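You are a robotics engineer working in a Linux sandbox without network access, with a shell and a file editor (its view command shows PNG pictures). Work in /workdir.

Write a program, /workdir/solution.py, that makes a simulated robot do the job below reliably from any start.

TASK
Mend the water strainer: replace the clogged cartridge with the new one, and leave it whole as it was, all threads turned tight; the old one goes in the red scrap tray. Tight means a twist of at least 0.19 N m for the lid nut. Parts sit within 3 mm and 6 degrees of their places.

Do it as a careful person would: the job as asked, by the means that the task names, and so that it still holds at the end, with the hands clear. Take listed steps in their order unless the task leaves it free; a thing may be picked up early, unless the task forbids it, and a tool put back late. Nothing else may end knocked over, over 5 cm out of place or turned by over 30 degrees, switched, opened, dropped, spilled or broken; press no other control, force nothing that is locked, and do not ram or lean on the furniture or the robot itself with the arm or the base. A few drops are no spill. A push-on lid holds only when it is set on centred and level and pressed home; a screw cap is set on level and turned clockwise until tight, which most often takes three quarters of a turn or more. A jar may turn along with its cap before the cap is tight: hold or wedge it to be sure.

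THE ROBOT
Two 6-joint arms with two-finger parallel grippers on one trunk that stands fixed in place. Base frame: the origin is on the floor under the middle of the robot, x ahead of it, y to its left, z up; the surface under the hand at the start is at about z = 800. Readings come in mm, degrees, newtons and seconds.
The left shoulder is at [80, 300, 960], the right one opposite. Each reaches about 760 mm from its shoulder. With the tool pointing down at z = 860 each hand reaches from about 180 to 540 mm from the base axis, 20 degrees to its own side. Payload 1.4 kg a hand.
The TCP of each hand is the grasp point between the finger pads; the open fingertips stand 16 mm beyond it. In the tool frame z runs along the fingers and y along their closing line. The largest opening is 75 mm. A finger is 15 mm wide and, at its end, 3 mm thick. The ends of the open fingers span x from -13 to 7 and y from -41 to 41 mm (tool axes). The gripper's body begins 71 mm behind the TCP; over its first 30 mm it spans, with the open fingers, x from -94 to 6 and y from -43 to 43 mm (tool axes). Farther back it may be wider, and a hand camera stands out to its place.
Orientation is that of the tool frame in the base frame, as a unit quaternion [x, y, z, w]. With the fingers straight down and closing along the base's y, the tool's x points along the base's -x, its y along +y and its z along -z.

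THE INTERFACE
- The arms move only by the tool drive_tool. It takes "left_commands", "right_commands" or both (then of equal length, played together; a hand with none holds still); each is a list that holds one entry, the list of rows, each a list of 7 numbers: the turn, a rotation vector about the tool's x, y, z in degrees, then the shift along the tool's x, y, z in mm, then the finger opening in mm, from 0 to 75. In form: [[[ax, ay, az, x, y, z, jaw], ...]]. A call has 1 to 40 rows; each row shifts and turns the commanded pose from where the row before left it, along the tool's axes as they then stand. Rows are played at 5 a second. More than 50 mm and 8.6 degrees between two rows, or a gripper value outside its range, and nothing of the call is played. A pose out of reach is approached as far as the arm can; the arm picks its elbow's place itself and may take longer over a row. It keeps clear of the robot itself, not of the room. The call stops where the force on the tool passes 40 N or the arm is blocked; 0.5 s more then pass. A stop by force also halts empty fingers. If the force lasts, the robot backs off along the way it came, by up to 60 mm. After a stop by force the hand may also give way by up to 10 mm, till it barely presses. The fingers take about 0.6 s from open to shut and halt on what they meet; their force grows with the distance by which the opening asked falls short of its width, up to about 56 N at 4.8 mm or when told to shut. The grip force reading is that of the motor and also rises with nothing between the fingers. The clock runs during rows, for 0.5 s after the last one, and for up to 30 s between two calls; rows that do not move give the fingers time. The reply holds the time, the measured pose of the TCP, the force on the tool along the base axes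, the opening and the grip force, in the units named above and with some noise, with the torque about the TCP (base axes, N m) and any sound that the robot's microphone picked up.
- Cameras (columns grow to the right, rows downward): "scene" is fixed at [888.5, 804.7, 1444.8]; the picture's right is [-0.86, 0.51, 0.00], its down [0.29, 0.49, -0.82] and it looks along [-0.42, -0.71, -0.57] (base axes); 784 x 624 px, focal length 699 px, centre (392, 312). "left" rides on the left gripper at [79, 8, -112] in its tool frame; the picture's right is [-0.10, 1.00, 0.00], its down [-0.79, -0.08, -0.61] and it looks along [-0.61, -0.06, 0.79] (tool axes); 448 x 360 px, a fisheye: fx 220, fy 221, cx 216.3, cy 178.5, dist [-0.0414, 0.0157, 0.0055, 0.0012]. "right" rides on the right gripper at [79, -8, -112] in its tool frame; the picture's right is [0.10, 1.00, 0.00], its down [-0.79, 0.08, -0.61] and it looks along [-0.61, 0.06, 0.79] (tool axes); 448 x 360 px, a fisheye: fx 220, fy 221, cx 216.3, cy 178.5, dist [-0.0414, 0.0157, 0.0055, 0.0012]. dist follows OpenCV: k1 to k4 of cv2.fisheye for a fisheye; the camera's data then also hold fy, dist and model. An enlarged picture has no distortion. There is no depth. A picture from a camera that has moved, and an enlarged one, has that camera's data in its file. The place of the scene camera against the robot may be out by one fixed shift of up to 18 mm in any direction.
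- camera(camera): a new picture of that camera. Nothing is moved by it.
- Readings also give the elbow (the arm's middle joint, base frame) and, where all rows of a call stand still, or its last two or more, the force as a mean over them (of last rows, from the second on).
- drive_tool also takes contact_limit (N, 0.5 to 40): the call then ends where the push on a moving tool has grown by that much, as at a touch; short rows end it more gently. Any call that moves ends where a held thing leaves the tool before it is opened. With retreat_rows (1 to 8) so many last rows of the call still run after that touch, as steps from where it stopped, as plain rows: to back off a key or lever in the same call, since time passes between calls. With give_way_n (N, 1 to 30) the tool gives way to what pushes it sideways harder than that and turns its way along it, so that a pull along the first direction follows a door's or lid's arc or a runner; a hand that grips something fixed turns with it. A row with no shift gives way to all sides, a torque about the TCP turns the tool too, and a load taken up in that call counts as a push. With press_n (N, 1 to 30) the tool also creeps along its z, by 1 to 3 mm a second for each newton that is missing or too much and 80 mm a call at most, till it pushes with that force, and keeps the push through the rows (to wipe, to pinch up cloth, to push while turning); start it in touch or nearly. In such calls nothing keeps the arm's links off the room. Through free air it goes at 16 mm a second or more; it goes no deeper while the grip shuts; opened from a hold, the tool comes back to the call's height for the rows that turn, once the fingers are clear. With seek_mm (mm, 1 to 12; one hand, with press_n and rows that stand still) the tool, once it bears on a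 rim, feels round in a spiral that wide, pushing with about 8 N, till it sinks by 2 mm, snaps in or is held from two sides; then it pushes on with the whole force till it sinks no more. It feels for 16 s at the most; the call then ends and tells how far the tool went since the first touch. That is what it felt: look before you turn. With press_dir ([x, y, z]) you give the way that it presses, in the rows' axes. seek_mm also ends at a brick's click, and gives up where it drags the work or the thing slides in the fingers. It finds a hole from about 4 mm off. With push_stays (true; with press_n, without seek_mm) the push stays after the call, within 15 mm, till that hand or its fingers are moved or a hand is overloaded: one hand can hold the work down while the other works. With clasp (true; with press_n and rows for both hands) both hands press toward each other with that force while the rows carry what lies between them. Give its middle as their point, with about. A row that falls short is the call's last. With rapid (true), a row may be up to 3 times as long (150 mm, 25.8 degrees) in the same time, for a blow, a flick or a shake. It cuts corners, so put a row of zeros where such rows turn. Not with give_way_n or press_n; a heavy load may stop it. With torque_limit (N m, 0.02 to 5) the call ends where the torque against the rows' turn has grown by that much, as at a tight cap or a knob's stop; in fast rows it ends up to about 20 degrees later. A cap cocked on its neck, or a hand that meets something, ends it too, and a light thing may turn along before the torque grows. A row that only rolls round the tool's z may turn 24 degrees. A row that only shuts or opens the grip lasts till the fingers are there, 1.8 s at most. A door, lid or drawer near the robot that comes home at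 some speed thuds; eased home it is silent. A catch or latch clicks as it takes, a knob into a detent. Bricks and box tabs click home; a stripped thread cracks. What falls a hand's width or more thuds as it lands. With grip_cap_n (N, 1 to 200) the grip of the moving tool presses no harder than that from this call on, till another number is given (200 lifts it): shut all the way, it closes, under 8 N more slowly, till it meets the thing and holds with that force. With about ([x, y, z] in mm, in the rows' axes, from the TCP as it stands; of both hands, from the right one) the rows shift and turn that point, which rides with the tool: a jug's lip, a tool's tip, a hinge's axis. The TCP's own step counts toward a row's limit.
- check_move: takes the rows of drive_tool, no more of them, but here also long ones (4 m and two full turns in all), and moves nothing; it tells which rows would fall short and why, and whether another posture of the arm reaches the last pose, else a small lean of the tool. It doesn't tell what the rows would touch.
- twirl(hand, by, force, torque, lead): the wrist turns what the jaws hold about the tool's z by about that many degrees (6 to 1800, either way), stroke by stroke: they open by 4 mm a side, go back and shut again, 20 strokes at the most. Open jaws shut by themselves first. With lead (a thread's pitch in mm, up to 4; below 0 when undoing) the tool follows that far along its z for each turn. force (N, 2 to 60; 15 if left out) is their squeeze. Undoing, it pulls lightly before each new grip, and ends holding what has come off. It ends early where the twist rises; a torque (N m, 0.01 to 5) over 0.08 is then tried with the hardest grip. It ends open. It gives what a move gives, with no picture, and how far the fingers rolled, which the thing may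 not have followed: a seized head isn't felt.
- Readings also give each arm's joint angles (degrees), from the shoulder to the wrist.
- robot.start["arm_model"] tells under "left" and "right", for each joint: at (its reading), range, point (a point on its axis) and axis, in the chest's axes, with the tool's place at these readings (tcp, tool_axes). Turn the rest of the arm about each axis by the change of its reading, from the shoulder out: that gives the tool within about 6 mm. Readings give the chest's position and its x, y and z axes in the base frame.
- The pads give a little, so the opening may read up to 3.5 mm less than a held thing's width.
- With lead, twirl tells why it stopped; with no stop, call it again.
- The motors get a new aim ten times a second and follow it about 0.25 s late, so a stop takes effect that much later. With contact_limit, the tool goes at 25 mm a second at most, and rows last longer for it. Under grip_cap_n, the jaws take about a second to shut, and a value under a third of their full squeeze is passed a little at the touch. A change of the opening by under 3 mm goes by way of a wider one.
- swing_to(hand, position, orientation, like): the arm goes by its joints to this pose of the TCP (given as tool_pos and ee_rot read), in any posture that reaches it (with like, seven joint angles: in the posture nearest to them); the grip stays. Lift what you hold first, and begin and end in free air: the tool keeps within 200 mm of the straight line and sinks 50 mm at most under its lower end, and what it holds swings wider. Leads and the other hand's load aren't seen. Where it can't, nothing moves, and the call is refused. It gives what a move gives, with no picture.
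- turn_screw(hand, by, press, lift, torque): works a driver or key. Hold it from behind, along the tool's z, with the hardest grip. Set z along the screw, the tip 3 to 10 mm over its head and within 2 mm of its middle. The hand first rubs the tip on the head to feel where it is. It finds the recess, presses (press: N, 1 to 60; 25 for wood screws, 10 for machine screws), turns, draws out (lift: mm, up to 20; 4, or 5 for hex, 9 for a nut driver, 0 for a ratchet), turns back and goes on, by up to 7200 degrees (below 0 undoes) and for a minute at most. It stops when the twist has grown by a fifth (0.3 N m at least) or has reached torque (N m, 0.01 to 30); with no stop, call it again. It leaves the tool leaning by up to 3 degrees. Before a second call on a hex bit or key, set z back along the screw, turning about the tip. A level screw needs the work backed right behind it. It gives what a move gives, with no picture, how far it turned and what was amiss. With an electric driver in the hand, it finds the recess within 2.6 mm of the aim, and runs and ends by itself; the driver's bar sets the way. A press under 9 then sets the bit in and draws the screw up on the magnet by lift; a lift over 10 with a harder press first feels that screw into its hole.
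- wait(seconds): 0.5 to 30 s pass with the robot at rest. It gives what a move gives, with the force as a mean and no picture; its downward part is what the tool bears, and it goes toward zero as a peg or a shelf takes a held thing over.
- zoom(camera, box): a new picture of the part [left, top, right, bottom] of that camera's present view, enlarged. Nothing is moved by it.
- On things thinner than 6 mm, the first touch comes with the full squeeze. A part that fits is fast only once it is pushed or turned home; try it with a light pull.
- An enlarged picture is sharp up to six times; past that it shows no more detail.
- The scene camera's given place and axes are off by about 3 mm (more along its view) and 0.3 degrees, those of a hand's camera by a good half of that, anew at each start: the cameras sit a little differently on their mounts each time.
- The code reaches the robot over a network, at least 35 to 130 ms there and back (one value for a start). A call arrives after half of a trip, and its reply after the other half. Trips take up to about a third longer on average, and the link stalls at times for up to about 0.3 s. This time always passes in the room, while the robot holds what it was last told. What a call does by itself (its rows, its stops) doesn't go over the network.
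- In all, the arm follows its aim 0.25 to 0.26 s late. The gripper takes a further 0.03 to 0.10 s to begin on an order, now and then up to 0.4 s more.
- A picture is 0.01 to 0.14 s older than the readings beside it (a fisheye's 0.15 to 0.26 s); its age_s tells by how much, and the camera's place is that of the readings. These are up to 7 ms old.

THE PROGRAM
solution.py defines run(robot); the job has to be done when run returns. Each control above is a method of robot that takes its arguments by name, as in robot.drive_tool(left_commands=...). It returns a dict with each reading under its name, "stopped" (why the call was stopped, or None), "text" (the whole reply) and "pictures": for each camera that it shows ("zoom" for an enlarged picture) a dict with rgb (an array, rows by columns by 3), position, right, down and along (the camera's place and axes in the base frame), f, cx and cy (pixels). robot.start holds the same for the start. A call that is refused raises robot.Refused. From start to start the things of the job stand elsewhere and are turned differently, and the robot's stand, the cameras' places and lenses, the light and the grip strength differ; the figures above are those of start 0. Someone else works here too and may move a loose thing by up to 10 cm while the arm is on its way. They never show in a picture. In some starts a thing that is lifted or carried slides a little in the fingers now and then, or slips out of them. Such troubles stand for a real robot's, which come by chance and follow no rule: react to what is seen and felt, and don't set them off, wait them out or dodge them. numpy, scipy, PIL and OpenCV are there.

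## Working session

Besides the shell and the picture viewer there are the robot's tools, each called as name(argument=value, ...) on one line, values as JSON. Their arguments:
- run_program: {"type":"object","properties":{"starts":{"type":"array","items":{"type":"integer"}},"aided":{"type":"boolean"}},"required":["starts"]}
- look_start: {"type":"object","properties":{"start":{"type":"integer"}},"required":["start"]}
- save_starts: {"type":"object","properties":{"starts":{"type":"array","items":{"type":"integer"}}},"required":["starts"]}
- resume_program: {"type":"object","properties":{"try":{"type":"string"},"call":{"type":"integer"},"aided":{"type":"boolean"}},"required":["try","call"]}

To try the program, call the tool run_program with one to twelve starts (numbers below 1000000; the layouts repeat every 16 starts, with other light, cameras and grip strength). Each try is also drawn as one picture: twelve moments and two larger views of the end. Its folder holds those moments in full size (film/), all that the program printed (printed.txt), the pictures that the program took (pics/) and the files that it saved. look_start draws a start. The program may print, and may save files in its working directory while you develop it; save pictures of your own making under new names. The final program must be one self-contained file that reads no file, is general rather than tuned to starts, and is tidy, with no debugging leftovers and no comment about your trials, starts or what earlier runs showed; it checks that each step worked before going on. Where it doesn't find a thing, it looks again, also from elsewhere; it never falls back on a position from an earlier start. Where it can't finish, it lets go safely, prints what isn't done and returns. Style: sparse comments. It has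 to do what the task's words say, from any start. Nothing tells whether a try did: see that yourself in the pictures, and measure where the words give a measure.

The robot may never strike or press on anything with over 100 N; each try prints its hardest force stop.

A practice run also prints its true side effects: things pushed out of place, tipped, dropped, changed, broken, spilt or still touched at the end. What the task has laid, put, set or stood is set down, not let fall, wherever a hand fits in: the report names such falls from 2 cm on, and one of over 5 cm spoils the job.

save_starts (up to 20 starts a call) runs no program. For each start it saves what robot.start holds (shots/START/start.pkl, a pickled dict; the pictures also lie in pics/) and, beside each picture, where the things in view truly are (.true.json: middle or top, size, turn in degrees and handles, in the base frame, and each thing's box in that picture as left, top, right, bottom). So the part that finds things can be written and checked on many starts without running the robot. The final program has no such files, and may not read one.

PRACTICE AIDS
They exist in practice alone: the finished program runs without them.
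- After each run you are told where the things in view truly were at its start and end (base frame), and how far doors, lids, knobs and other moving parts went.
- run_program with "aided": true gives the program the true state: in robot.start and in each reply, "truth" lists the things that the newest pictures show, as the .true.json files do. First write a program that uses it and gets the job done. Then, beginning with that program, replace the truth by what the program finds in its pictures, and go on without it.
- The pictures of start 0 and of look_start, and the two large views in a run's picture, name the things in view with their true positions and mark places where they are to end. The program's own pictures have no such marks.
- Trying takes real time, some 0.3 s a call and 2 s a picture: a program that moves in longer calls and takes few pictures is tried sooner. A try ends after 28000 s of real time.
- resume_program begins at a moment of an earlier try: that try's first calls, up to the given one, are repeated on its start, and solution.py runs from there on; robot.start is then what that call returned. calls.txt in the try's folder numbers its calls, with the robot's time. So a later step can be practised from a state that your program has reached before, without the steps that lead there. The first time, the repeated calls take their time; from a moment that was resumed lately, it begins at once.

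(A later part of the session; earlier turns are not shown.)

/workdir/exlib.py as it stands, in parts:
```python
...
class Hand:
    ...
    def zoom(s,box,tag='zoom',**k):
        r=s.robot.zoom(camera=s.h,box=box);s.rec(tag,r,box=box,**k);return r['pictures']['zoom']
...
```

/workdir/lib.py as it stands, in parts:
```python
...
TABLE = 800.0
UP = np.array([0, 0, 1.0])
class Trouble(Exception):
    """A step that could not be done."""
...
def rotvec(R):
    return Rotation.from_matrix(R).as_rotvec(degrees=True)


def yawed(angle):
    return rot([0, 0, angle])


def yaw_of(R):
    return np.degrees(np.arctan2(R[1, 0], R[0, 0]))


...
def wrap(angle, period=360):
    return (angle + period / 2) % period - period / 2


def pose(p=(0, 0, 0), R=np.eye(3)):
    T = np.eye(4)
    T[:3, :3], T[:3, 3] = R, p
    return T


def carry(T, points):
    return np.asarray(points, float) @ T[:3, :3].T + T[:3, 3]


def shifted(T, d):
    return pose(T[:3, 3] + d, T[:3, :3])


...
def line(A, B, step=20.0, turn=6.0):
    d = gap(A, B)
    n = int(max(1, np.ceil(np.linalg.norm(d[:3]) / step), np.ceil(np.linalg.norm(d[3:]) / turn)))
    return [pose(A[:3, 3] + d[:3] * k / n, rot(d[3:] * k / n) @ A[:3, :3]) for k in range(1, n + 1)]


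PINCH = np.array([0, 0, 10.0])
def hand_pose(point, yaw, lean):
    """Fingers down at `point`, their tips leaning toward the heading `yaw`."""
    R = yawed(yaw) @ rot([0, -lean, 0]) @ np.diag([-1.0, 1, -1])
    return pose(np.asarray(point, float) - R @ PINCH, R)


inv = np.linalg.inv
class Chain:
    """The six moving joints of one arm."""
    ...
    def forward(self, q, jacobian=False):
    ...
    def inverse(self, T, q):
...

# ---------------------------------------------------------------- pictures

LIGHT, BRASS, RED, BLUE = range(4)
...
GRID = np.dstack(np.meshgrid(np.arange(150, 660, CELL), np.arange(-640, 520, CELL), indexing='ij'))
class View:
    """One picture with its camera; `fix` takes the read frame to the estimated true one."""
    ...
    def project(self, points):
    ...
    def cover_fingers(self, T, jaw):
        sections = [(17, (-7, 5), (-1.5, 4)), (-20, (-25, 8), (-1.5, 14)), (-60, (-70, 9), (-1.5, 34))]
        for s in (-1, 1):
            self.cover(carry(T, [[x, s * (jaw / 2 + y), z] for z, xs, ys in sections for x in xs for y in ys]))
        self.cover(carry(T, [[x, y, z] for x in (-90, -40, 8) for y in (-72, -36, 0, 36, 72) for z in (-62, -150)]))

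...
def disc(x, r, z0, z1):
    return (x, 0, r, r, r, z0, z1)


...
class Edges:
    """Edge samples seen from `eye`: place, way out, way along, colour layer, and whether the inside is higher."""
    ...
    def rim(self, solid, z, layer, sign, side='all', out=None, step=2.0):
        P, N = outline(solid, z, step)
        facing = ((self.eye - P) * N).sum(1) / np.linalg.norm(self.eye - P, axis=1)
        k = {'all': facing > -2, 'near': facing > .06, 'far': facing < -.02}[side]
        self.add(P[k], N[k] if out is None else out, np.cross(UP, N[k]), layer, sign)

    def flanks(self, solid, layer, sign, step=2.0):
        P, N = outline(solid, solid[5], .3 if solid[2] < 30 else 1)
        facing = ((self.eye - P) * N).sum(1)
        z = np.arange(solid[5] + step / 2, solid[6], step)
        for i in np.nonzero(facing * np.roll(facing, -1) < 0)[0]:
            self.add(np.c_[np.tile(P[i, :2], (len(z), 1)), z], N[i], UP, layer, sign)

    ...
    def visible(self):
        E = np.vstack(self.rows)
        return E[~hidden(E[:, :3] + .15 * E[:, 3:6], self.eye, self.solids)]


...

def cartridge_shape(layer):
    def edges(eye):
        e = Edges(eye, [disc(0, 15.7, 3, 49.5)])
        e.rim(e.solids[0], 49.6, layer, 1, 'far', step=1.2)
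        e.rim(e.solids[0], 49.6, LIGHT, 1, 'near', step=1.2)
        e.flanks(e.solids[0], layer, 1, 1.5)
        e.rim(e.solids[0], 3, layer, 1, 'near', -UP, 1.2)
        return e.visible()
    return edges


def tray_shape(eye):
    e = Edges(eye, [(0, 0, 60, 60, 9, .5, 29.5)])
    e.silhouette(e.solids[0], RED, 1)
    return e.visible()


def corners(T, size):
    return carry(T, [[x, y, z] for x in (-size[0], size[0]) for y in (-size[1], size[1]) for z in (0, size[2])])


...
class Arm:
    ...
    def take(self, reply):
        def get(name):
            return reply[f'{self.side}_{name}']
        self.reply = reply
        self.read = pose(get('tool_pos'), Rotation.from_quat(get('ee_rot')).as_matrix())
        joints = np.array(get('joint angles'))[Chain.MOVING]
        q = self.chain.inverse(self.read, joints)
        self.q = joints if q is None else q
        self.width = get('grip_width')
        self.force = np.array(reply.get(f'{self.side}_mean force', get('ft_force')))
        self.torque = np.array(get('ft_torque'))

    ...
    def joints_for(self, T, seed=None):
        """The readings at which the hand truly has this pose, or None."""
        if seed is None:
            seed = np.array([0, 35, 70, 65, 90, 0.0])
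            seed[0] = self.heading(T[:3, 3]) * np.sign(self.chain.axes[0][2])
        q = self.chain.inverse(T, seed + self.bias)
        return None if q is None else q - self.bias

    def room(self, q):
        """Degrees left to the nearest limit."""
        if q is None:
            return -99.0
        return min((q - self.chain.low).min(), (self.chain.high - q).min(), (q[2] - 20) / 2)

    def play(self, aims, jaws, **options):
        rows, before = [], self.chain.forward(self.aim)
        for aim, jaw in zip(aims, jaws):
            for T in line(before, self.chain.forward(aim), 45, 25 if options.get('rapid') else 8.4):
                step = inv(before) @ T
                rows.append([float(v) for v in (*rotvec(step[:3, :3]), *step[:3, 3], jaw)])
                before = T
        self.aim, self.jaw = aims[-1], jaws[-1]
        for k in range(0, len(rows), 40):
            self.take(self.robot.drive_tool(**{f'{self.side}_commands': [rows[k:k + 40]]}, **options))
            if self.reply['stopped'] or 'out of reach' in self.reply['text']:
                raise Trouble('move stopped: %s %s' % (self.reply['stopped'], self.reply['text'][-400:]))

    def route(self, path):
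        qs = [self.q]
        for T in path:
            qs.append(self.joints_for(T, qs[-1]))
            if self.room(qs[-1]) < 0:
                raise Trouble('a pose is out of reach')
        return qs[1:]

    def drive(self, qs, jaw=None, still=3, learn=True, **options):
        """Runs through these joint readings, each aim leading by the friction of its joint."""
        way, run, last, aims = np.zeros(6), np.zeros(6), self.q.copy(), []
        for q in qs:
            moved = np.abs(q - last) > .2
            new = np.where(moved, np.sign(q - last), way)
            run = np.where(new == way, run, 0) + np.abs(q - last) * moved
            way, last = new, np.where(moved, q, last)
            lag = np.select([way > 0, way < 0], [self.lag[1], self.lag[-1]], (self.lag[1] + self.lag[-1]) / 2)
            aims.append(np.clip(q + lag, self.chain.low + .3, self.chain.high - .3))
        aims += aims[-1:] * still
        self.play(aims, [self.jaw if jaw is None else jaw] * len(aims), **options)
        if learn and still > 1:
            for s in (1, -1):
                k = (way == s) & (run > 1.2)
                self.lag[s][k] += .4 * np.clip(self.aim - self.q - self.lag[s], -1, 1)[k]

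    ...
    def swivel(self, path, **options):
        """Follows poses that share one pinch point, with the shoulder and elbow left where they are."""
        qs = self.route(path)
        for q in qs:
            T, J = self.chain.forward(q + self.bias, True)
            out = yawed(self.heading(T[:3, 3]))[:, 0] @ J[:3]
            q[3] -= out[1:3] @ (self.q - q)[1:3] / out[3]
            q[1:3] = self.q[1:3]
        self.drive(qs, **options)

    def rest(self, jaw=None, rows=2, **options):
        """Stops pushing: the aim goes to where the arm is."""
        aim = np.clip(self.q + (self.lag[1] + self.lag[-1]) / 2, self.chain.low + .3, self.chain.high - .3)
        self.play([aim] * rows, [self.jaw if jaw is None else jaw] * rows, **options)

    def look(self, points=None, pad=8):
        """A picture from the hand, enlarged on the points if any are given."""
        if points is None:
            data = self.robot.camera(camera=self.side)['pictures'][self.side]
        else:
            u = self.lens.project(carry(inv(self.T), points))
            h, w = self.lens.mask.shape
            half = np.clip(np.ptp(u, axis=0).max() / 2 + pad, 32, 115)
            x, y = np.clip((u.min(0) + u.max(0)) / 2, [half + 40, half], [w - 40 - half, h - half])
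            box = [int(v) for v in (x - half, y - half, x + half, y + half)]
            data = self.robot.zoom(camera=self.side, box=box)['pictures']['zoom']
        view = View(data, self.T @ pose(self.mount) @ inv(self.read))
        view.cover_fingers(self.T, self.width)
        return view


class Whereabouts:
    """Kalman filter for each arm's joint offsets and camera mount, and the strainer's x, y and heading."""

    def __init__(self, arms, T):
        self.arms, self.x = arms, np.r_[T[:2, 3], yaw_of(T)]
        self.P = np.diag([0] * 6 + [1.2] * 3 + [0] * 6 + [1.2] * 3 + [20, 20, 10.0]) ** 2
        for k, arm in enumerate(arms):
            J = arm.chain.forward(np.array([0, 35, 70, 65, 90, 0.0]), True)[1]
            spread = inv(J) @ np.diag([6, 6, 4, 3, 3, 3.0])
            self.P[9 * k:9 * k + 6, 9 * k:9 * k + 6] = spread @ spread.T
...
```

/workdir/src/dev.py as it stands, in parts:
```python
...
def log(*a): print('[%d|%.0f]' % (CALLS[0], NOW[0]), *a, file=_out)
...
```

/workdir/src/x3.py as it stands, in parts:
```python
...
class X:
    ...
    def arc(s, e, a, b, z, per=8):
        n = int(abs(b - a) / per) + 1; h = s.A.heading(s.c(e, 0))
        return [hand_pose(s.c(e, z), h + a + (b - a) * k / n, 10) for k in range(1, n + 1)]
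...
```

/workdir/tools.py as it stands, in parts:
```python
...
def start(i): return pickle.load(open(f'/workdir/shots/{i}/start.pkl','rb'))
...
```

View /workdir/v/a.png

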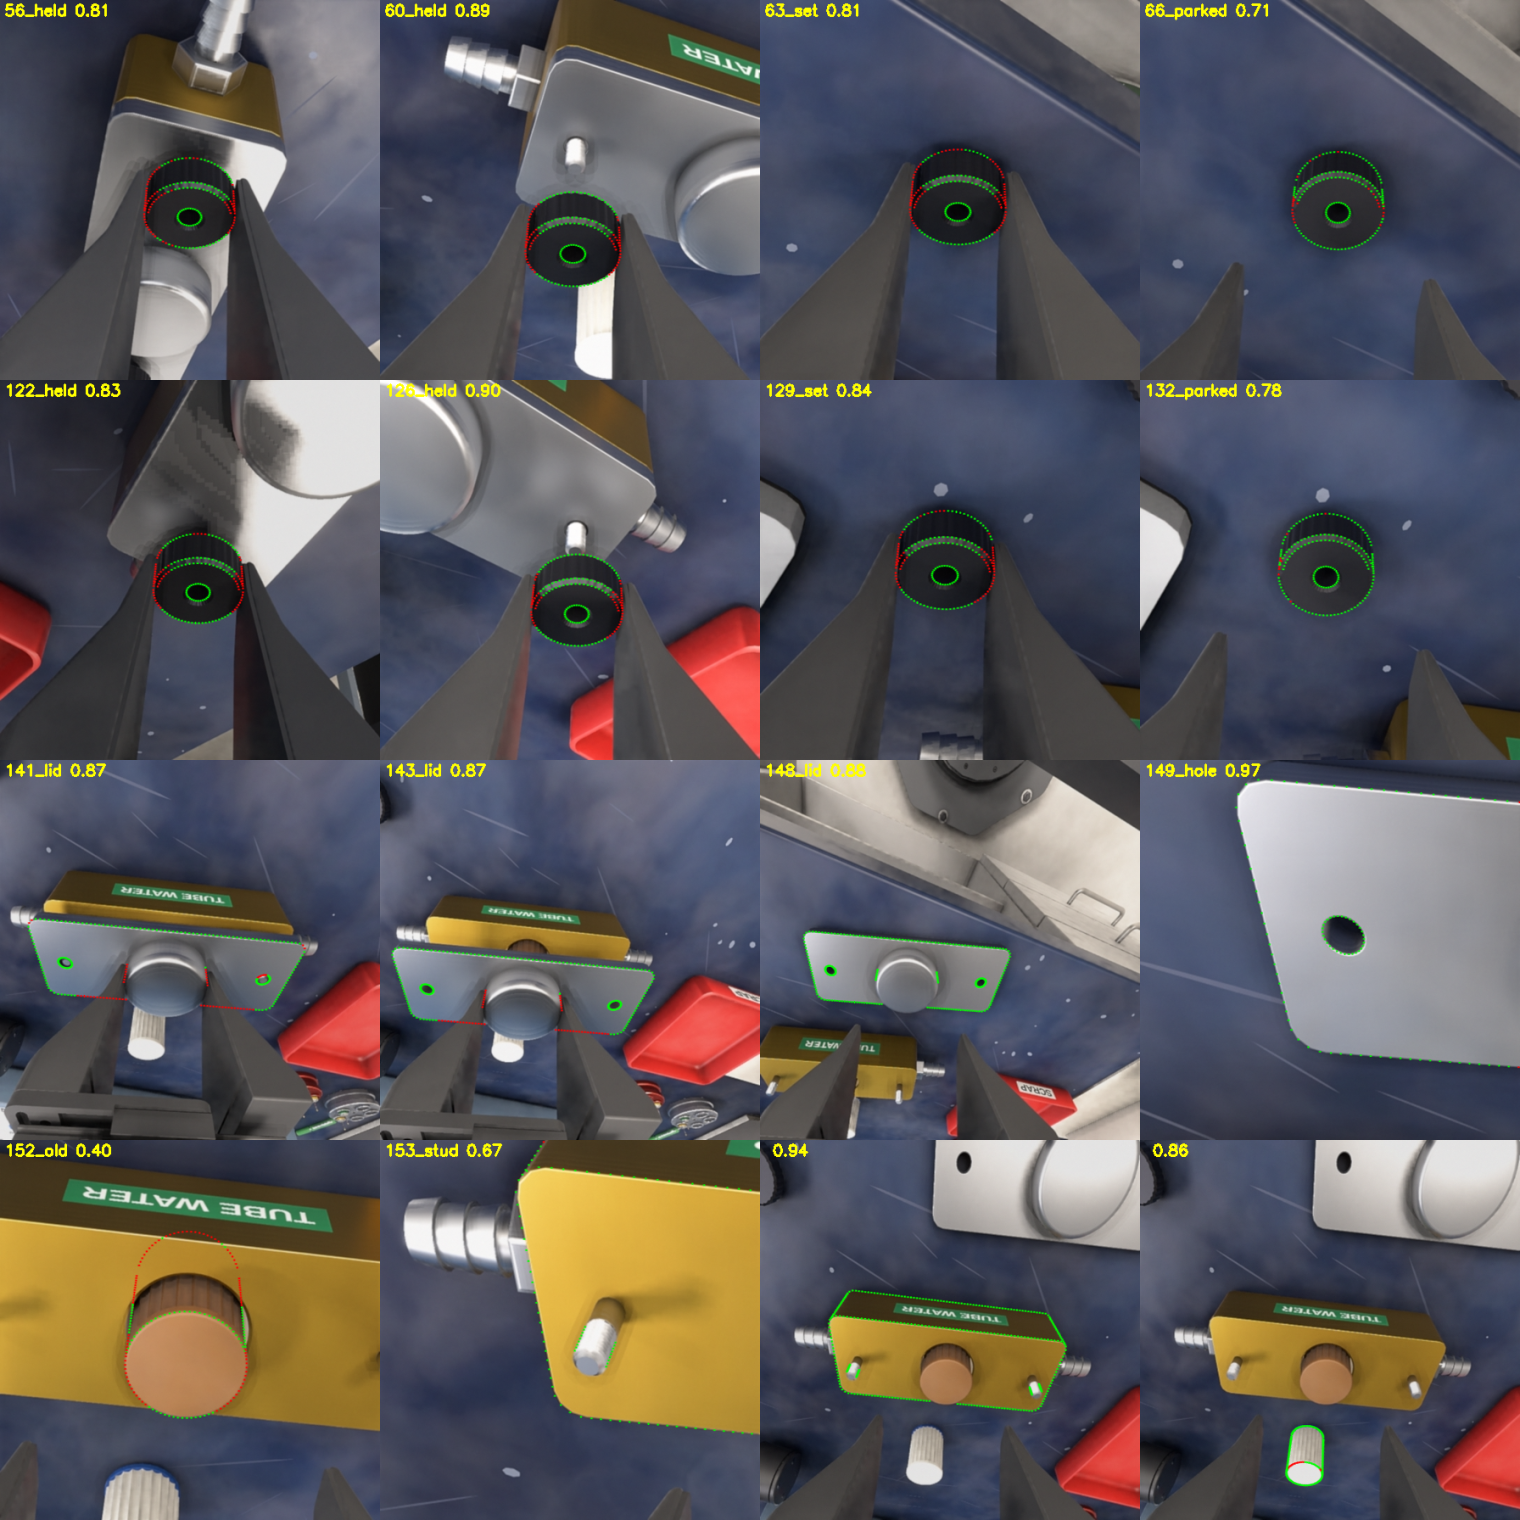

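```bash
cd /workdir && grep -E "\] (t|down) " runs/011_start9/out.txt | cut -c1-190; tail -18 runs/011_start9/out.txt | cut -c1-200; grep turned runs/011_start0/out.txt | head -9 | cut -c1-170
```

```text
[25|38] down [-0.2 -1.2 60.8]
[27|41] t 2 2.0 [-1.4 -0.4 61.4] [1.1 2.2 1.1] [-29. -10.  -8.] [-0.  -0.1 -0.1 -1.  -0.6 -1. ] -27.0 ner body [361, 25, 830] y-29 t0 0
[28|42] t 4 4.2 [-1.2 -0.6 61.3] [-1.2  0.6  0.1] [-15.  -9.  -7.] [ 0.  -0.1 -0.1 -0.3 -0.5 -0.7] -25.0 ner body [361, 25, 830] y-29 t0 0
[29|44] t 6 5.9 [-1.3 -0.4 61.3] [-0.9  0.1  0.2] [ 2.  5. -6.] [-0.  -0.1 -0.2 -0.3  0.1 -1. ] -23.0 ner body [361, 25, 830] y-29 t0 0
[30|45] t 8 8.1 [-1.8 -0.2 61.3] [-1.1 -0.5 -0.5] [-2. -1. -5.] [-0.  -0.  -0.2 -0.2 -0.4 -0.8] -21.0 ner body [361, 25, 830] y-29 t0 0
[31|47] t 10 9.9 [-1.1 -0.5 61.3] [-1.2 -0.1 -0.7] [ 1.  2. -1.] [ 0.  -0.  -0.2 -0.2  0.1 -0.9] -19.0 ner body [361, 25, 830] y-29 t0 0
[32|48] t 12 11.9 [-1.3 -0.4 61.3] [-1.1 -0.4 -0.3] [ 6. -2. -2.] [ 0.  -0.  -0.3 -0.1  0.2 -0.9] -17.0 ner body [361, 25, 830] y-29 t0 0
[33|50] t 14 13.9 [-1.  -0.3 61.3] [-1.2  0.  -0.2] [-1.  2. -9.] [ 0.1 -0.2  0.1 -0.4  0.2 -1. ] -15.0 ner body [361, 25, 830] y-29 t0 0
[34|51] t 16 16.0 [-1.3 -0.2 61.3] [-1.  -0.1 -0.5] [-2. -1. -8.] [ 0.1 -0.  -0.3 -0.1  0.3 -0.8] -13.0 ner body [361, 25, 830] y-29 t0 0
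[35|52] t 18 17.8 [-1.3 -0.1 61.4] [-1.2 -0.2  0. ] [ 0.  5. -7.] [ 0.1 -0.2  0.  -0.3  0.3 -1. ] -11.0 ner body [361, 25, 830] y-29 t0 0
[36|54] t 20 19.7 [-1.2 -0.  61.4] [-1.1 -0.2 -0.1] [-4. -6. -4.] [ 0.1 -0.1 -0.2 -0.1  0.3 -1.2] -9.0 ner body [361, 25, 830] y-29 t0 0
[37|56] t 50 49.9 [-1.   0.5 61.4] [-0.1 -1.   0.6] [ 6. 23. -8.] [ 0.7  0.1 -0.2  0.7  0.4 -0.8] 21.0 ner body [361, 25, 830] y-29 t0 0
[38|57] t 45 45.4 [ 0.1  0.  61.6] [ 0.1 -0.6 -2.2] [11. 17.  4.] [ 0.3 -0.1 -0.1 -0.8  1.2  0.8] 16.0 ner body [361, 25, 830] y-29 t0 0
[39|59] t 40 40.2 [-0.3 -0.1 61.5] [-0.8 -1.3 -2.7] [ 7. 12.  5.] [ 0.1 -0.1 -0.1 -0.8  0.9  0.5] 11.0 ner body [361, 25, 830] y-29 t0 0
[40|60] t 36 36.4 [-0.1 -0.2 61.5] [-0.  -0.5 -2. ] [11. 13.  5.] [ 0.1 -0.  -0.3 -0.6  0.7  0.6] 7.0 ner body [361, 25, 830] y-29 t0 0
[41|62] t 32 32.4 [-0.1 -0.2 61.4] [ 0.5 -0.9 -2.3] [ 8. 19.  7.] [ 0.1 -0.1 -0.1 -0.8  0.7  0.6] 3.0 ner body [361, 25, 830] y-29 t0 0
[42|63] t 28 28.5 [ 0.3 -0.5 61.4] [ 0.3 -0.9 -2.2] [10. 15.  6.] [ 0.  -0.1 -0.1 -0.9  0.4  0.6] -1.0 ner body [361, 25, 830] y-29 t0 0
[43|65] t 24 24.7 [ 0.3 -0.6 61.4] [-0.2 -1.4 -1.8] [10. 17.  7.] [-0.   0.1 -0.4 -0.6  0.3  0.8] -4.0 ner body [361, 25, 830] y-29 t0 0
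[44|66] t 20 20.9 [ 0.6 -0.8 61.3] [-0.1 -1.  -2.1] [ 6.  7. 10.] [ 0.  -0.2  0.1 -1.1  0.4  1.1] -8.0 ner body [361, 25, 830] y-29 t0 0
[45|68] t 16 16.6 [ 0.7 -0.9 61.3] [-0.5 -0.8 -2. ] [4. 6. 5.] [-0.   0.  -0.3 -0.7  0.1  0.7] -12.0 ner body [361, 25, 830] y-29 t0 0
[46|69] t 12 12.9 [ 0.2 -0.9 61.3] [-0.2 -1.1 -1.4] [3. 9. 3.] [-0.1 -0.2 -0.  -1.   0.2  0.9] -16.0 ner body [361, 25, 830] y-29 t0 0
[47|71] t 8 9.0 [ 0.6 -1.1 61.2] [-1.4 -0.7 -1.6] [-2. -4.  8.] [-0.5 -0.1 -0.2 -0.9  0.1  1. ] -20.0 ner body [361, 25, 830] y-29 t0 0
[48|72] t 4 4.8 [ 0.6 -1.2 61.2] [-1.7 -0.3 -1.1] [-15. -16.  10.] [-0.5 -0.1 -0.2 -0.9  0.   0.8] -24.0 ner body [361, 25, 830] y-29 t0 0
[49|74] t 0 1.0 [ 0.1 -0.8 61.3] [0.6 1.1 0.1] [-13.  -7.  11.] [-0.6 -0.1 -0.1 -0.9 -0.5  1. ] -28.0 ner body [361, 25, 830] y-29 t0 0
[50|75] t -4 -2.6 [-0.1 -0.9 61.2] [-1.9 -1.1 -0.9] [ -6. -12.  12.] [-0.6 -0.3  0.1 -0.5 -0.5  1.3] -32.0 ner body [361, 25, 830] y-29 t0 0
[51|76] t -8 -6.4 [ 0.1 -1.1 61.2] [-3.  -1.5 -1.6] [  0. -10.  13.] [-0.6  0.  -0.3 -0.1 -0.1  1.5] -35.0 ner body [361, 25, 830] y-29 t0 0
[52|78] t -12 -10.0 [-0.4 -1.  61.2] [-2.7 -1.2 -1.1] [-30. -23.  18.] [-0.7 -0.2 -0.  -0.4 -0.4  1.9] -39.0 ner body [361, 25, 830] y-29 t0 0
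[53|79] t -16 -13.9 [-0.3 -1.  61.1] [-2.5 -1.  -0.8] [-22. -22.  28.] [-0.7 -0.1 -0.2 -0.2  0.   1.9] -43.0 ner body [361, 25, 830] y-29 t0 0
[54|81] t -20 -17.5 [-0.3 -1.  60.9] [-2.6 -1.4 -0.4] [-30. -14.  35.] [-0.7 -0.1 -0.1 -0.3 -0.6  2.3] -46.0 ner body [361, 25, 830] y-29 t0 0
[55|82] t -24 -20.6 [-0.3 -1.  60.9] [-2.4 -1.2 -0.6] [-27. -13.  37.] [-0.8 -0.1 -0.2 -0.1 -0.5  3.1] -49.0 ner body [361, 25, 830] y-29 t0 0
[56|84] t -28 -24.3 [-0.5 -1.  60.9] [-0.6  0.   0.4] [-12. -12.  46.] [-0.8 -0.1 -0.1  0.5 -0.5  3.4] -53.0 ner body [361, 25, 830] y-29 t0 0
[57|85] t -32 -28.0 [-0.6 -1.  60.9] [-0.7 -0.3  0.2] [-13. -11.  56.] [-0.8 -0.  -0.2  0.7 -0.4  3.7] -56.0 ner body [361, 25, 830] y-29 t0 0
[58|86] t -36 -31.8 [-0.4 -1.1 60.9] [-1.1 -0.3  0.4] [ -8. -11.  61.] [-0.9 -0.1 -0.2  0.7  0.   3.8] -60.0 ner body [361, 25, 830] y-29 t0 0
[59|88] t -40 -35.6 [-0.6 -0.7 61.4] [-1.  -0.7 -0.2] [ -7. -11.  66.] [-0.8  0.  -0.2  0.8 -0.5  4. ] -62.0 ner body [361, 25, 830] y-29 t0 0
[60|90] t -44 -39.6 [-0.1 -0.5 61. ] [-0.4 -0.3 -0. ] [-12. -11.  60.] [-0.8 -0.2  0.1  0.7 -0.6  4. ] -63.0 ner body [361, 25, 830] y-29 t0 0
[61|91] t -48 -44.5 [ 0.3 -0.2 61.1] [0.2 0.5 1.4] [-17. -10.  52.] [-0.6  0.1 -0.4  1.2 -0.2  3.4] -64.0 ner body [361, 25, 830] y-29 t0 0
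left_mean force: [0.75, -0.47, 0.31]
left_ft_torque: [0.07, 0.03, 0.04]
left_grip_width: 74.9
left_grasp_force: 0.0
left_joint angles: [-0.3, -8.6, 0.0, 105.1, 83.3, 89.8, -0.3]
left_elbow: [39.3, 296.8, 1222.4]
right_tool_pos: [407.8, -0.4, 870.7]
right_ee_rot: [0.055, 0.994, 0.016, 0.093]
right_ft_force: [1.4, 0.6, 0.1]
right_mean force: [0.25, 0.49, 1.44]
right_ft_torque: [-0.17, -0.1, 0.52]
right_grip_width: 23.5
right_grasp_force: 54.3
right_joint angles: [39.0, 43.5, 0.0, 68.6, 58.8, 95.9, 44.8]
right_elbow: [217.6, -174.1, 1150.7]
right joints allow a turn about the tool's z of: [70.0, -170.0]
chest position: [-0.3, 0.0, 959.9]
chest axes: [[1.0, 0.0, 0.0], [0.0, 1.0, 0.0], [0.0, 0.0, 1.0]]
[15|26] turned 23.6 [ 0.1  0.3 62.8] [3.9 0.3 2.3] [-3. 47. -4.] [ 0.5 -0.   0.1  0.6 -0.2 -1.7] [391.0, -159.0, 859.0] 102.0 ner body [378, -104, 831] y-77 t0
[20|38] turned 23.5 [ 0.8  0.5 63.1] [ 0.8 -1.9  1.9] [-1. 43. -7.] [ 0.5 -0.1  0.1  0.5 -0.5 -1.7] [391.0, -159.0, 859.0] -80.0 ner body [378, -104, 831] y-77 t0
[25|50] turned 23.8 [-0.6  0.2 63.6] [ 3.2 -0.6  1. ] [-6. 46. -5.] [ 0.4 -0.   0.   0.6 -0.3 -1.7] [391.0, -159.0, 860.0] 100.0 ner body [378, -104, 831] y-77 t0
[30|62] turned 23.3 [-0.6  0.  64. ] [ 1.5 -0.4  1.2] [-14.  43. -11.] [ 0.4 -0.   0.   0.6 -0.2 -1.4] [391.0, -159.0, 860.0] -80.0 ner body [378, -104, 831] y-77 t0
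[35|74] turned 23.6 [-0.3 -0.1 63.8] [2.  0.2 2. ] [-8. 46. -6.] [ 0.5  0.  -0.   0.4 -0.1 -1.7] [391.0, -159.0, 861.0] 99.0 ner body [378, -104, 831] y-77 t0
[40|86] turned 23.5 [-0.9 -0.2 64.3] [ 2.6 -0.2  1.3] [-11.  41.  -4.] [ 0.2  0.  -0.   0.6 -0.4 -1.8] [391.0, -159.0, 861.0] -81.0 ner body [378, -104, 831] y-77 t0
[45|98] turned 23.5 [-0.3 -0.  63.7] [ 3.  -0.4  0.6] [ 4. 27. -9.] [ 0.3 -0.  -0.1  0.7 -0.5 -1.9] [391.0, -159.0, 861.0] 98.0 ner body [378, -104, 830] y-77 t0
[50|111] turned 23.3 [-0.3 -0.2 63.6] [ 0.5 -2.   1.7] [ 17. -11.  -9.] [ 0.2 -0.1  0.   0.6 -0.7 -1.7] [391.0, -159.0, 862.0] -82.0 ner body [378, -104, 830] y-77 t0
[55|123] turned 23.4 [ 0.3  0.1 64.6] [ 1.9 -0.2  0.6] [-2. -3. -8.] [-0.1 -0.1 -0.   0.7 -1.5 -1.9] [391.0, -158.0, 862.0] 97.0 ner body [378, -104, 830] y-77 t0
```

```bash
cd /workdir && cp -r src src_x3 && cat > src/c_arm.py <<'E'


# ---------------------------------------------------------------- one arm

FRICTION = np.array([.3, 1.1, 1.05, .85, .55, .65])
PLAY = np.array([.16, .05, .05, .09, .14, .07])
ELBOW_UP = np.array([0, 35, 70, 65, 90, 0.0])


class Arm:
    """Moves a hand to true poses, allowing for the joints' friction, play and offsets."""

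    def __init__(self, robot, side):
        self.robot, self.side = robot, side
        self.chain = Chain(robot.start, side)
        self.shoulder = self.chain.points[0]
        self.bias, self.slack, self.mount = np.zeros(6), np.zeros(6), np.zeros(3)
        self.lag = {1: FRICTION.copy(), -1: -FRICTION}
        self.q = self.chain.q0.copy()
        self.take(robot.start)
        self.aim, self.in_step = self.q.copy(), True
        self.jaw = min(self.width, 75.0)
        self.lens = View(robot.start['pictures'][side], inv(self.read))

    def take(self, reply):
        def get(name):
            return reply[f'{self.side}_{name}']
        self.reply = reply
        self.read = pose(get('tool_pos'), Rotation.from_quat(get('ee_rot')).as_matrix())
        joints = np.array(get('joint angles'))[Chain.MOVING]
        q = self.chain.inverse(self.read, joints)
        q = joints if q is None else q
        self.slack = np.clip(self.slack + q - self.q, -PLAY, PLAY)
        self.q, self.width = q, get('grip_width')
        self.force = np.array(reply.get(f'{self.side}_mean force', get('ft_force')))
        self.torque = np.array(get('ft_torque'))

    @property
    def T(self):
        return self.chain.forward(self.q + self.bias - self.slack)

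    @property
    def pinch(self):
        return carry(self.T, PINCH)

    @property
    def frame(self):
        """The hand's pose as its camera has it."""
        return self.T @ pose(self.mount)

    def levers(self, point):
        """How a point riding on the hand shifts and turns for a degree of each joint."""
        T, J = self.chain.forward(self.q + self.bias, True)
        return np.vstack([J[:3] + np.radians(np.cross(J[3:].T, point - T[:3, 3])).T, J[3:]])

    def heading(self, point):
        return np.degrees(np.arctan2(point[1] - self.shoulder[1], point[0] - self.shoulder[0]))

    def joints_for(self, T, seed=None):
        """The readings at which the hand truly has this pose, or None."""
        if seed is None:
            heading = self.heading(T[:3, 3])
            seed = ELBOW_UP.copy()
            seed[0] = heading * np.sign(self.chain.axes[0][2])
            seed[5] = wrap(heading + 180 - yaw_of(T))
        q = self.chain.inverse(T, seed + self.bias)
        return None if q is None else q - self.bias

    def room(self, q):
        """Degrees left to the nearest limit."""
        if q is None:
            return -99.0
        return min((q - self.chain.low).min(), (self.chain.high - q).min(), (q[2] - 20) / 2)

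    def within_reach(self, T):
        inward = -4 * yawed(self.heading(T[:3, 3]))[:, 0]
        for k in range(40):
            if self.room(self.joints_for(shifted(T, k * inward))) > 1:
                return shifted(T, k * inward)
        raise Trouble('a pose is out of reach')

    def route(self, path):
        qs = [self.q]
        for T in path:
            qs.append(self.joints_for(T, qs[-1]))
            if self.room(qs[-1]) < -2:
                raise Trouble('a pose is out of reach')
        return qs[1:]

    def lead(self, q, way=0):
        """The aim that brings the joints to q when they move this way."""
        lag = np.select([way > 0, way < 0], [self.lag[1], self.lag[-1]], (self.lag[1] + self.lag[-1]) / 2)
        return np.clip(q + lag, self.chain.low + .3, self.chain.high - .3)

    def play(self, aims, jaw=None, **options):
        self.jaw = self.jaw if jaw is None else jaw
        rows, before = [], self.chain.forward(self.aim)
        for aim in aims:
            for T in line(before, self.chain.forward(aim), 45, 25 if options.get('rapid') else 8.4):
                step = inv(before) @ T
                rows.append([float(v) for v in (*rotvec(step[:3, :3]), *step[:3, 3], self.jaw)])
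                before = T
        self.aim = aims[-1]
        for k in range(0, len(rows), 40):
            self.take(self.robot.drive_tool(**{f'{self.side}_commands': [rows[k:k + 40]]}, **options))
            if self.reply['stopped'] or 'out of reach' in self.reply['text']:
                log('STOP', self.reply['stopped'], self.reply['text'][:300], self.reply['text'][-300:])  # DEV
                self.aim, self.in_step = self.q.copy(), False
                raise Trouble('a move was stopped')

    def drive(self, qs, still=3, learn=True, **options):
        """Runs through these joint readings, each aim leading by the friction of its joint."""
        way, run, last, aims = np.zeros(6), np.zeros(6), self.q.copy(), []
        for q in qs:
            moved = np.abs(q - last) > .2
            new = np.where(moved, np.sign(q - last), way)
            run = np.where(new == way, run, 0) + np.abs(q - last) * moved
            way, last = new, np.where(moved, q, last)
            aims.append(self.lead(q + way * PLAY, way))
        self.play(aims + aims[-1:] * still, **options)
        self.slack = np.where(run > 1.2, way * PLAY, self.slack)
        if learn and still > 1:
            for s in (1, -1):
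                k = (way == s) & (run > 1.2)
                self.lag[s][k] += .4 * np.clip(self.aim - self.q - self.lag[s], -1, 1)[k]

    def move(self, *poses, step=20.0, **options):
        path = [self.T]
        for T in poses:
            path += line(path[-1], T, step)
        self.drive(self.route(path[1:]), **options)

    def swivel(self, path, press=0, **options):
        """Follows poses that share one pinch point, with the shoulder and elbow left where they are."""
        qs = self.route(path)
        for q in qs:
            T, J = self.chain.forward(q + self.bias, True)
            out = yawed(self.heading(T[:3, 3]))[:, 0] @ J[:3]
            q[3] -= out[1:3] @ (self.q - q)[1:3] / out[3]
            q[1:3] = self.q[1:3] - [press / J[2, 1], 0]
        self.drive(qs, **options)

    def dip(self, depth):
        """Lowers the hand by the shoulder alone, which keeps it on a known arc."""
        d = -depth / self.levers(self.pinch)[2, 1] * np.eye(6)[1]
        self.drive([self.q + d * k for k in np.linspace(0, 1, int(abs(depth) / 3) + 2)[1:]], learn=False)

    def nudge(self, point, error):
        """Shifts a point on the hand by a small (x, y) or (x, y, turn) with the wrist alone."""
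        n, before = len(error), self.q
        d = np.zeros(6)
        d[3:3 + n] = np.linalg.solve(self.levers(point)[[0, 1, 5][:n], 3:3 + n], error)
        way = np.sign(d) * (np.abs(d) > [9, 9, 9, .05, .05, .2])
        d = np.where(way == 0, 0, d + way * PLAY - self.slack)
        push = self.lead(before + d, way)
        self.play([push] * 4 + [self.lead(before + d)])
        for s in (1, -1):
            stuck = s * (self.q - before) < .03
            lag = np.where(stuck, push - before + s * .05, push - self.q)
            self.lag[s] = np.where(way == s, np.clip(lag, s * FRICTION - .8, s * FRICTION + .8), self.lag[s])
        log('   nudge', d[3:] * 10, (self.q - before) * 10, self.lag[1][3:] * 10, self.lag[-1][3:] * 10)  # DEV

    def rest(self, jaw=None, rows=1, **options):
        """Stops pushing: the aim goes to where the arm is."""
        self.play([self.lead(self.q)] * rows, jaw, **options)

    def resync(self):
        """After a stop the commanded pose is unknown; a swing to the present pose sets it anew."""
        q, read = self.q, self.read
        self.take(self.robot.swing_to(hand=self.side, position=read[:3, 3].tolist(),
                                      orientation=Rotation.from_matrix(read[:3, :3]).as_quat().tolist(),
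                                      like=self.reply[f'{self.side}_joint angles']))
        self.aim, self.in_step = q, True

    def look(self, points=None):
        """A picture from the hand, enlarged on the points if any are given."""
        if points is None:
            data = self.robot.camera(camera=self.side)['pictures'][self.side]
        else:
            u = self.lens.project(carry(inv(self.T), points))
            h, w = self.lens.mask.shape
            half = np.clip(np.ptp(u, axis=0).max() / 2 + 4, 32, 115)
            x, y = np.clip((u.min(0) + u.max(0)) / 2, [half + 40, half], [w - 40 - half, h - half])
            box = [int(v) for v in (x - half, y - half, x + half, y + half)]
            data = self.robot.zoom(camera=self.side, box=box)['pictures']['zoom']
        view = View(data, self.frame @ inv(self.read))
        view.cover_fingers(self.T, self.width)
        return view


class Whereabouts:
    """Kalman filter for each arm's joint offsets and camera mount, and the strainer's x, y and heading."""

    def __init__(self, arms):
        self.arms, self.x = arms, np.array([420, 0, -90.0])
        self.P = np.diag([0] * 6 + [1.2] * 3 + [0] * 6 + [1.2] * 3 + [200, 200, 90.0]) ** 2
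        for k, arm in enumerate(arms):
            spread = inv(arm.chain.forward(ELBOW_UP, True)[1]) @ np.diag([6, 6, 4, 3, 3, 3.0])
            self.P[9 * k:9 * k + 6, 9 * k:9 * k + 6] = spread @ spread.T

    @property
    def T(self):
        return pose([*self.x[:2], TABLE], yawed(self.x[2]))

    def loosen(self, mm):
        self.P[18:, 18:] += np.diag([mm, mm, .7 * mm]) ** 2

    def update(self, arm, fit):
        """Takes in the strainer's pose as a picture from this arm gave it."""
        k = 9 * self.arms.index(arm)
        in_hand = inv(arm.frame) @ fit.T
        self.P[k:k + 6, k:k + 6] += np.diag([.1, .07, .07, .1, .1, .1]) ** 2
        prior, shift = np.r_[np.concatenate([np.r_[a.bias, a.mount] for a in self.arms]), self.x], np.zeros(21)
        for step in range(5):
            seen = arm.frame @ in_hand
            H = np.zeros((6, 21))
            H[:, k:k + 6] = -arm.levers(seen[:3, 3])
            H[:3, k + 6:k + 9] = -arm.T[:3, :3]
            H[[0, 1, 5], [18, 19, 20]] = 1
            weight = inv(H @ self.P @ H.T + fit.spread + .01 * np.eye(6))
            off = np.r_[seen[:3, 3] - self.T[:3, 3], rotvec(seen[:3, :3] @ yawed(-yaw_of(seen)))[:2],
                        wrap(yaw_of(seen) - self.x[2])] + H @ shift
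            if step == 0 and off @ weight @ off > 30:
                log('   gate', off, off @ weight @ off)  # DEV
                self.loosen(np.abs(off[[0, 1, 5]]).max() * 2)
                continue
            gain = self.P @ H.T @ weight
            shift = gain @ off
            first, second = self.arms
            first.bias, first.mount, second.bias, second.mount, self.x = np.split(prior + shift, [6, 9, 15, 18])
        self.P -= gain @ H @ self.P
E
python3 - <<'E'
import re
s=open('/workdir/src/b_vision.py').read()
old=s[s.index('def cartridge_shape'):s.index('def tray_shape')]
new='''def cartridge_shape(layer, sign=1, sunk=False):
    def edges(eye):
        e = Edges(eye, [disc(0, 15.7, 38 if sunk else 3, 49.5)])
        e.rim(e.solids[0], 49.6, layer, sign, 'far', step=1.2)
        e.rim(e.solids[0], 49.6, LIGHT, 1, 'near', step=1.2)
        e.flanks(e.solids[0], layer, sign, 1.5)
        if not sunk:
            e.rim(e.solids[0], 3, layer, sign, 'near', -UP, 1.2)
        return e.visible()
    return edges


'''
s=s.replace(old,new)
s=s.replace('''def corners(T, size):
    return carry(T, [[x, y, z] for x in (-size[0], size[0]) for y in (-size[1], size[1]) for z in (0, size[2])])
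''','''def corners(T, size, margin=0):
    hx, hy = size[0] + margin, size[1] + margin
    return carry(T, [[x, y, z] for x in (-hx, hx) for y in (-hy, hy) for z in (0, size[2])])
''')
s+='''

def distance_from(T, size):
    """How far each cell lies from a thing's footprint."""
    x, y, _ = np.moveaxis(np.abs(carry(inv(T), np.dstack([GRID, np.full(GRID.shape[:2], T[2, 3])]))), -1, 0)
    return np.hypot(np.maximum(x - size[0] + size[1], 0), y) - size[1]
'''
open('/workdir/src/b_vision.py','w').write(s)
E
cat src/a_geom.py src/b_vision.py src/c_arm.py > lib.py; python3 - <<'E'
import sys; sys.path.insert(0,'/workdir')
from lib import *
from tools import *
np.set_printoptions(linewidth=200, suppress=True, precision=1)
class R: start=start(0)
for side in ('right','left'):
    A=Arm(R,side); print(A.chain.low,A.chain.high,A.chain.axes[0])
    p=np.array([400,0,870.])
    for d in (-100,-50,0,50,100):
        print(d,A.joints_for(hand_pose(p,A.heading(p)+d,10)))
    print(A.levers(A.pinch))
E
```

```text
[-148.  -88.    2.  -88.    2. -118.] [173. 118. 175.  88. 178. 118.] [0. 0. 1.]
-100 [39.8 43.7 66.  71.9 99.9 98.5]
-50 [40.2 43.6 66.1 63.6 97.5 48.4]
0 [41.4 43.7 66.1 60.2 90.   0. ]
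50 [ 42.6  43.7  66.1  63.6  82.5 -48.4]
100 [ 43.   43.7  65.9  71.9  80.1 -98.5]
[[-1.   1.  -3.5 -4.3  0.6 -0. ]
 [ 4.4  0.2 -0.6 -0.8 -3.   0.8]
 [ 0.  -4.1 -3.6  0.7 -0.2  0. ]
 [ 0.  -0.2 -0.2 -0.2 -1.   0. ]
 [ 0.   1.   1.   1.  -0.2  0. ]
 [ 1.   0.  -0.  -0.  -0.  -1. ]]
[-148.  -88.    2.  -88.    2. -118.] [173. 118. 175.  88. 178. 118.] [ 0.  0. -1.]
-100 [ 43.   43.7  65.9  71.9  80.1 261.4]
-50 [ 42.6  43.6  66.1  63.6  82.5 -48.4]
0 [41.4 43.7 66.1 60.2 90.  -0. ]
50 [40.2 43.7 66.1 63.7 97.5 48.4]
100 [  39.9   43.7   65.9   71.9   99.9 -261.5]
[[-0.1  1.  -3.6 -4.4  0.  -0. ]
 [-4.3 -0.   0.   0.   3.1 -0.8]
 [ 0.  -4.  -3.6  0.7 -0.   0. ]
 [ 0.   0.   0.   0.   1.  -0. ]
 [ 0.   1.   1.   1.  -0.   0. ]
 [-1.   0.   0.   0.   0.   1. ]]
```

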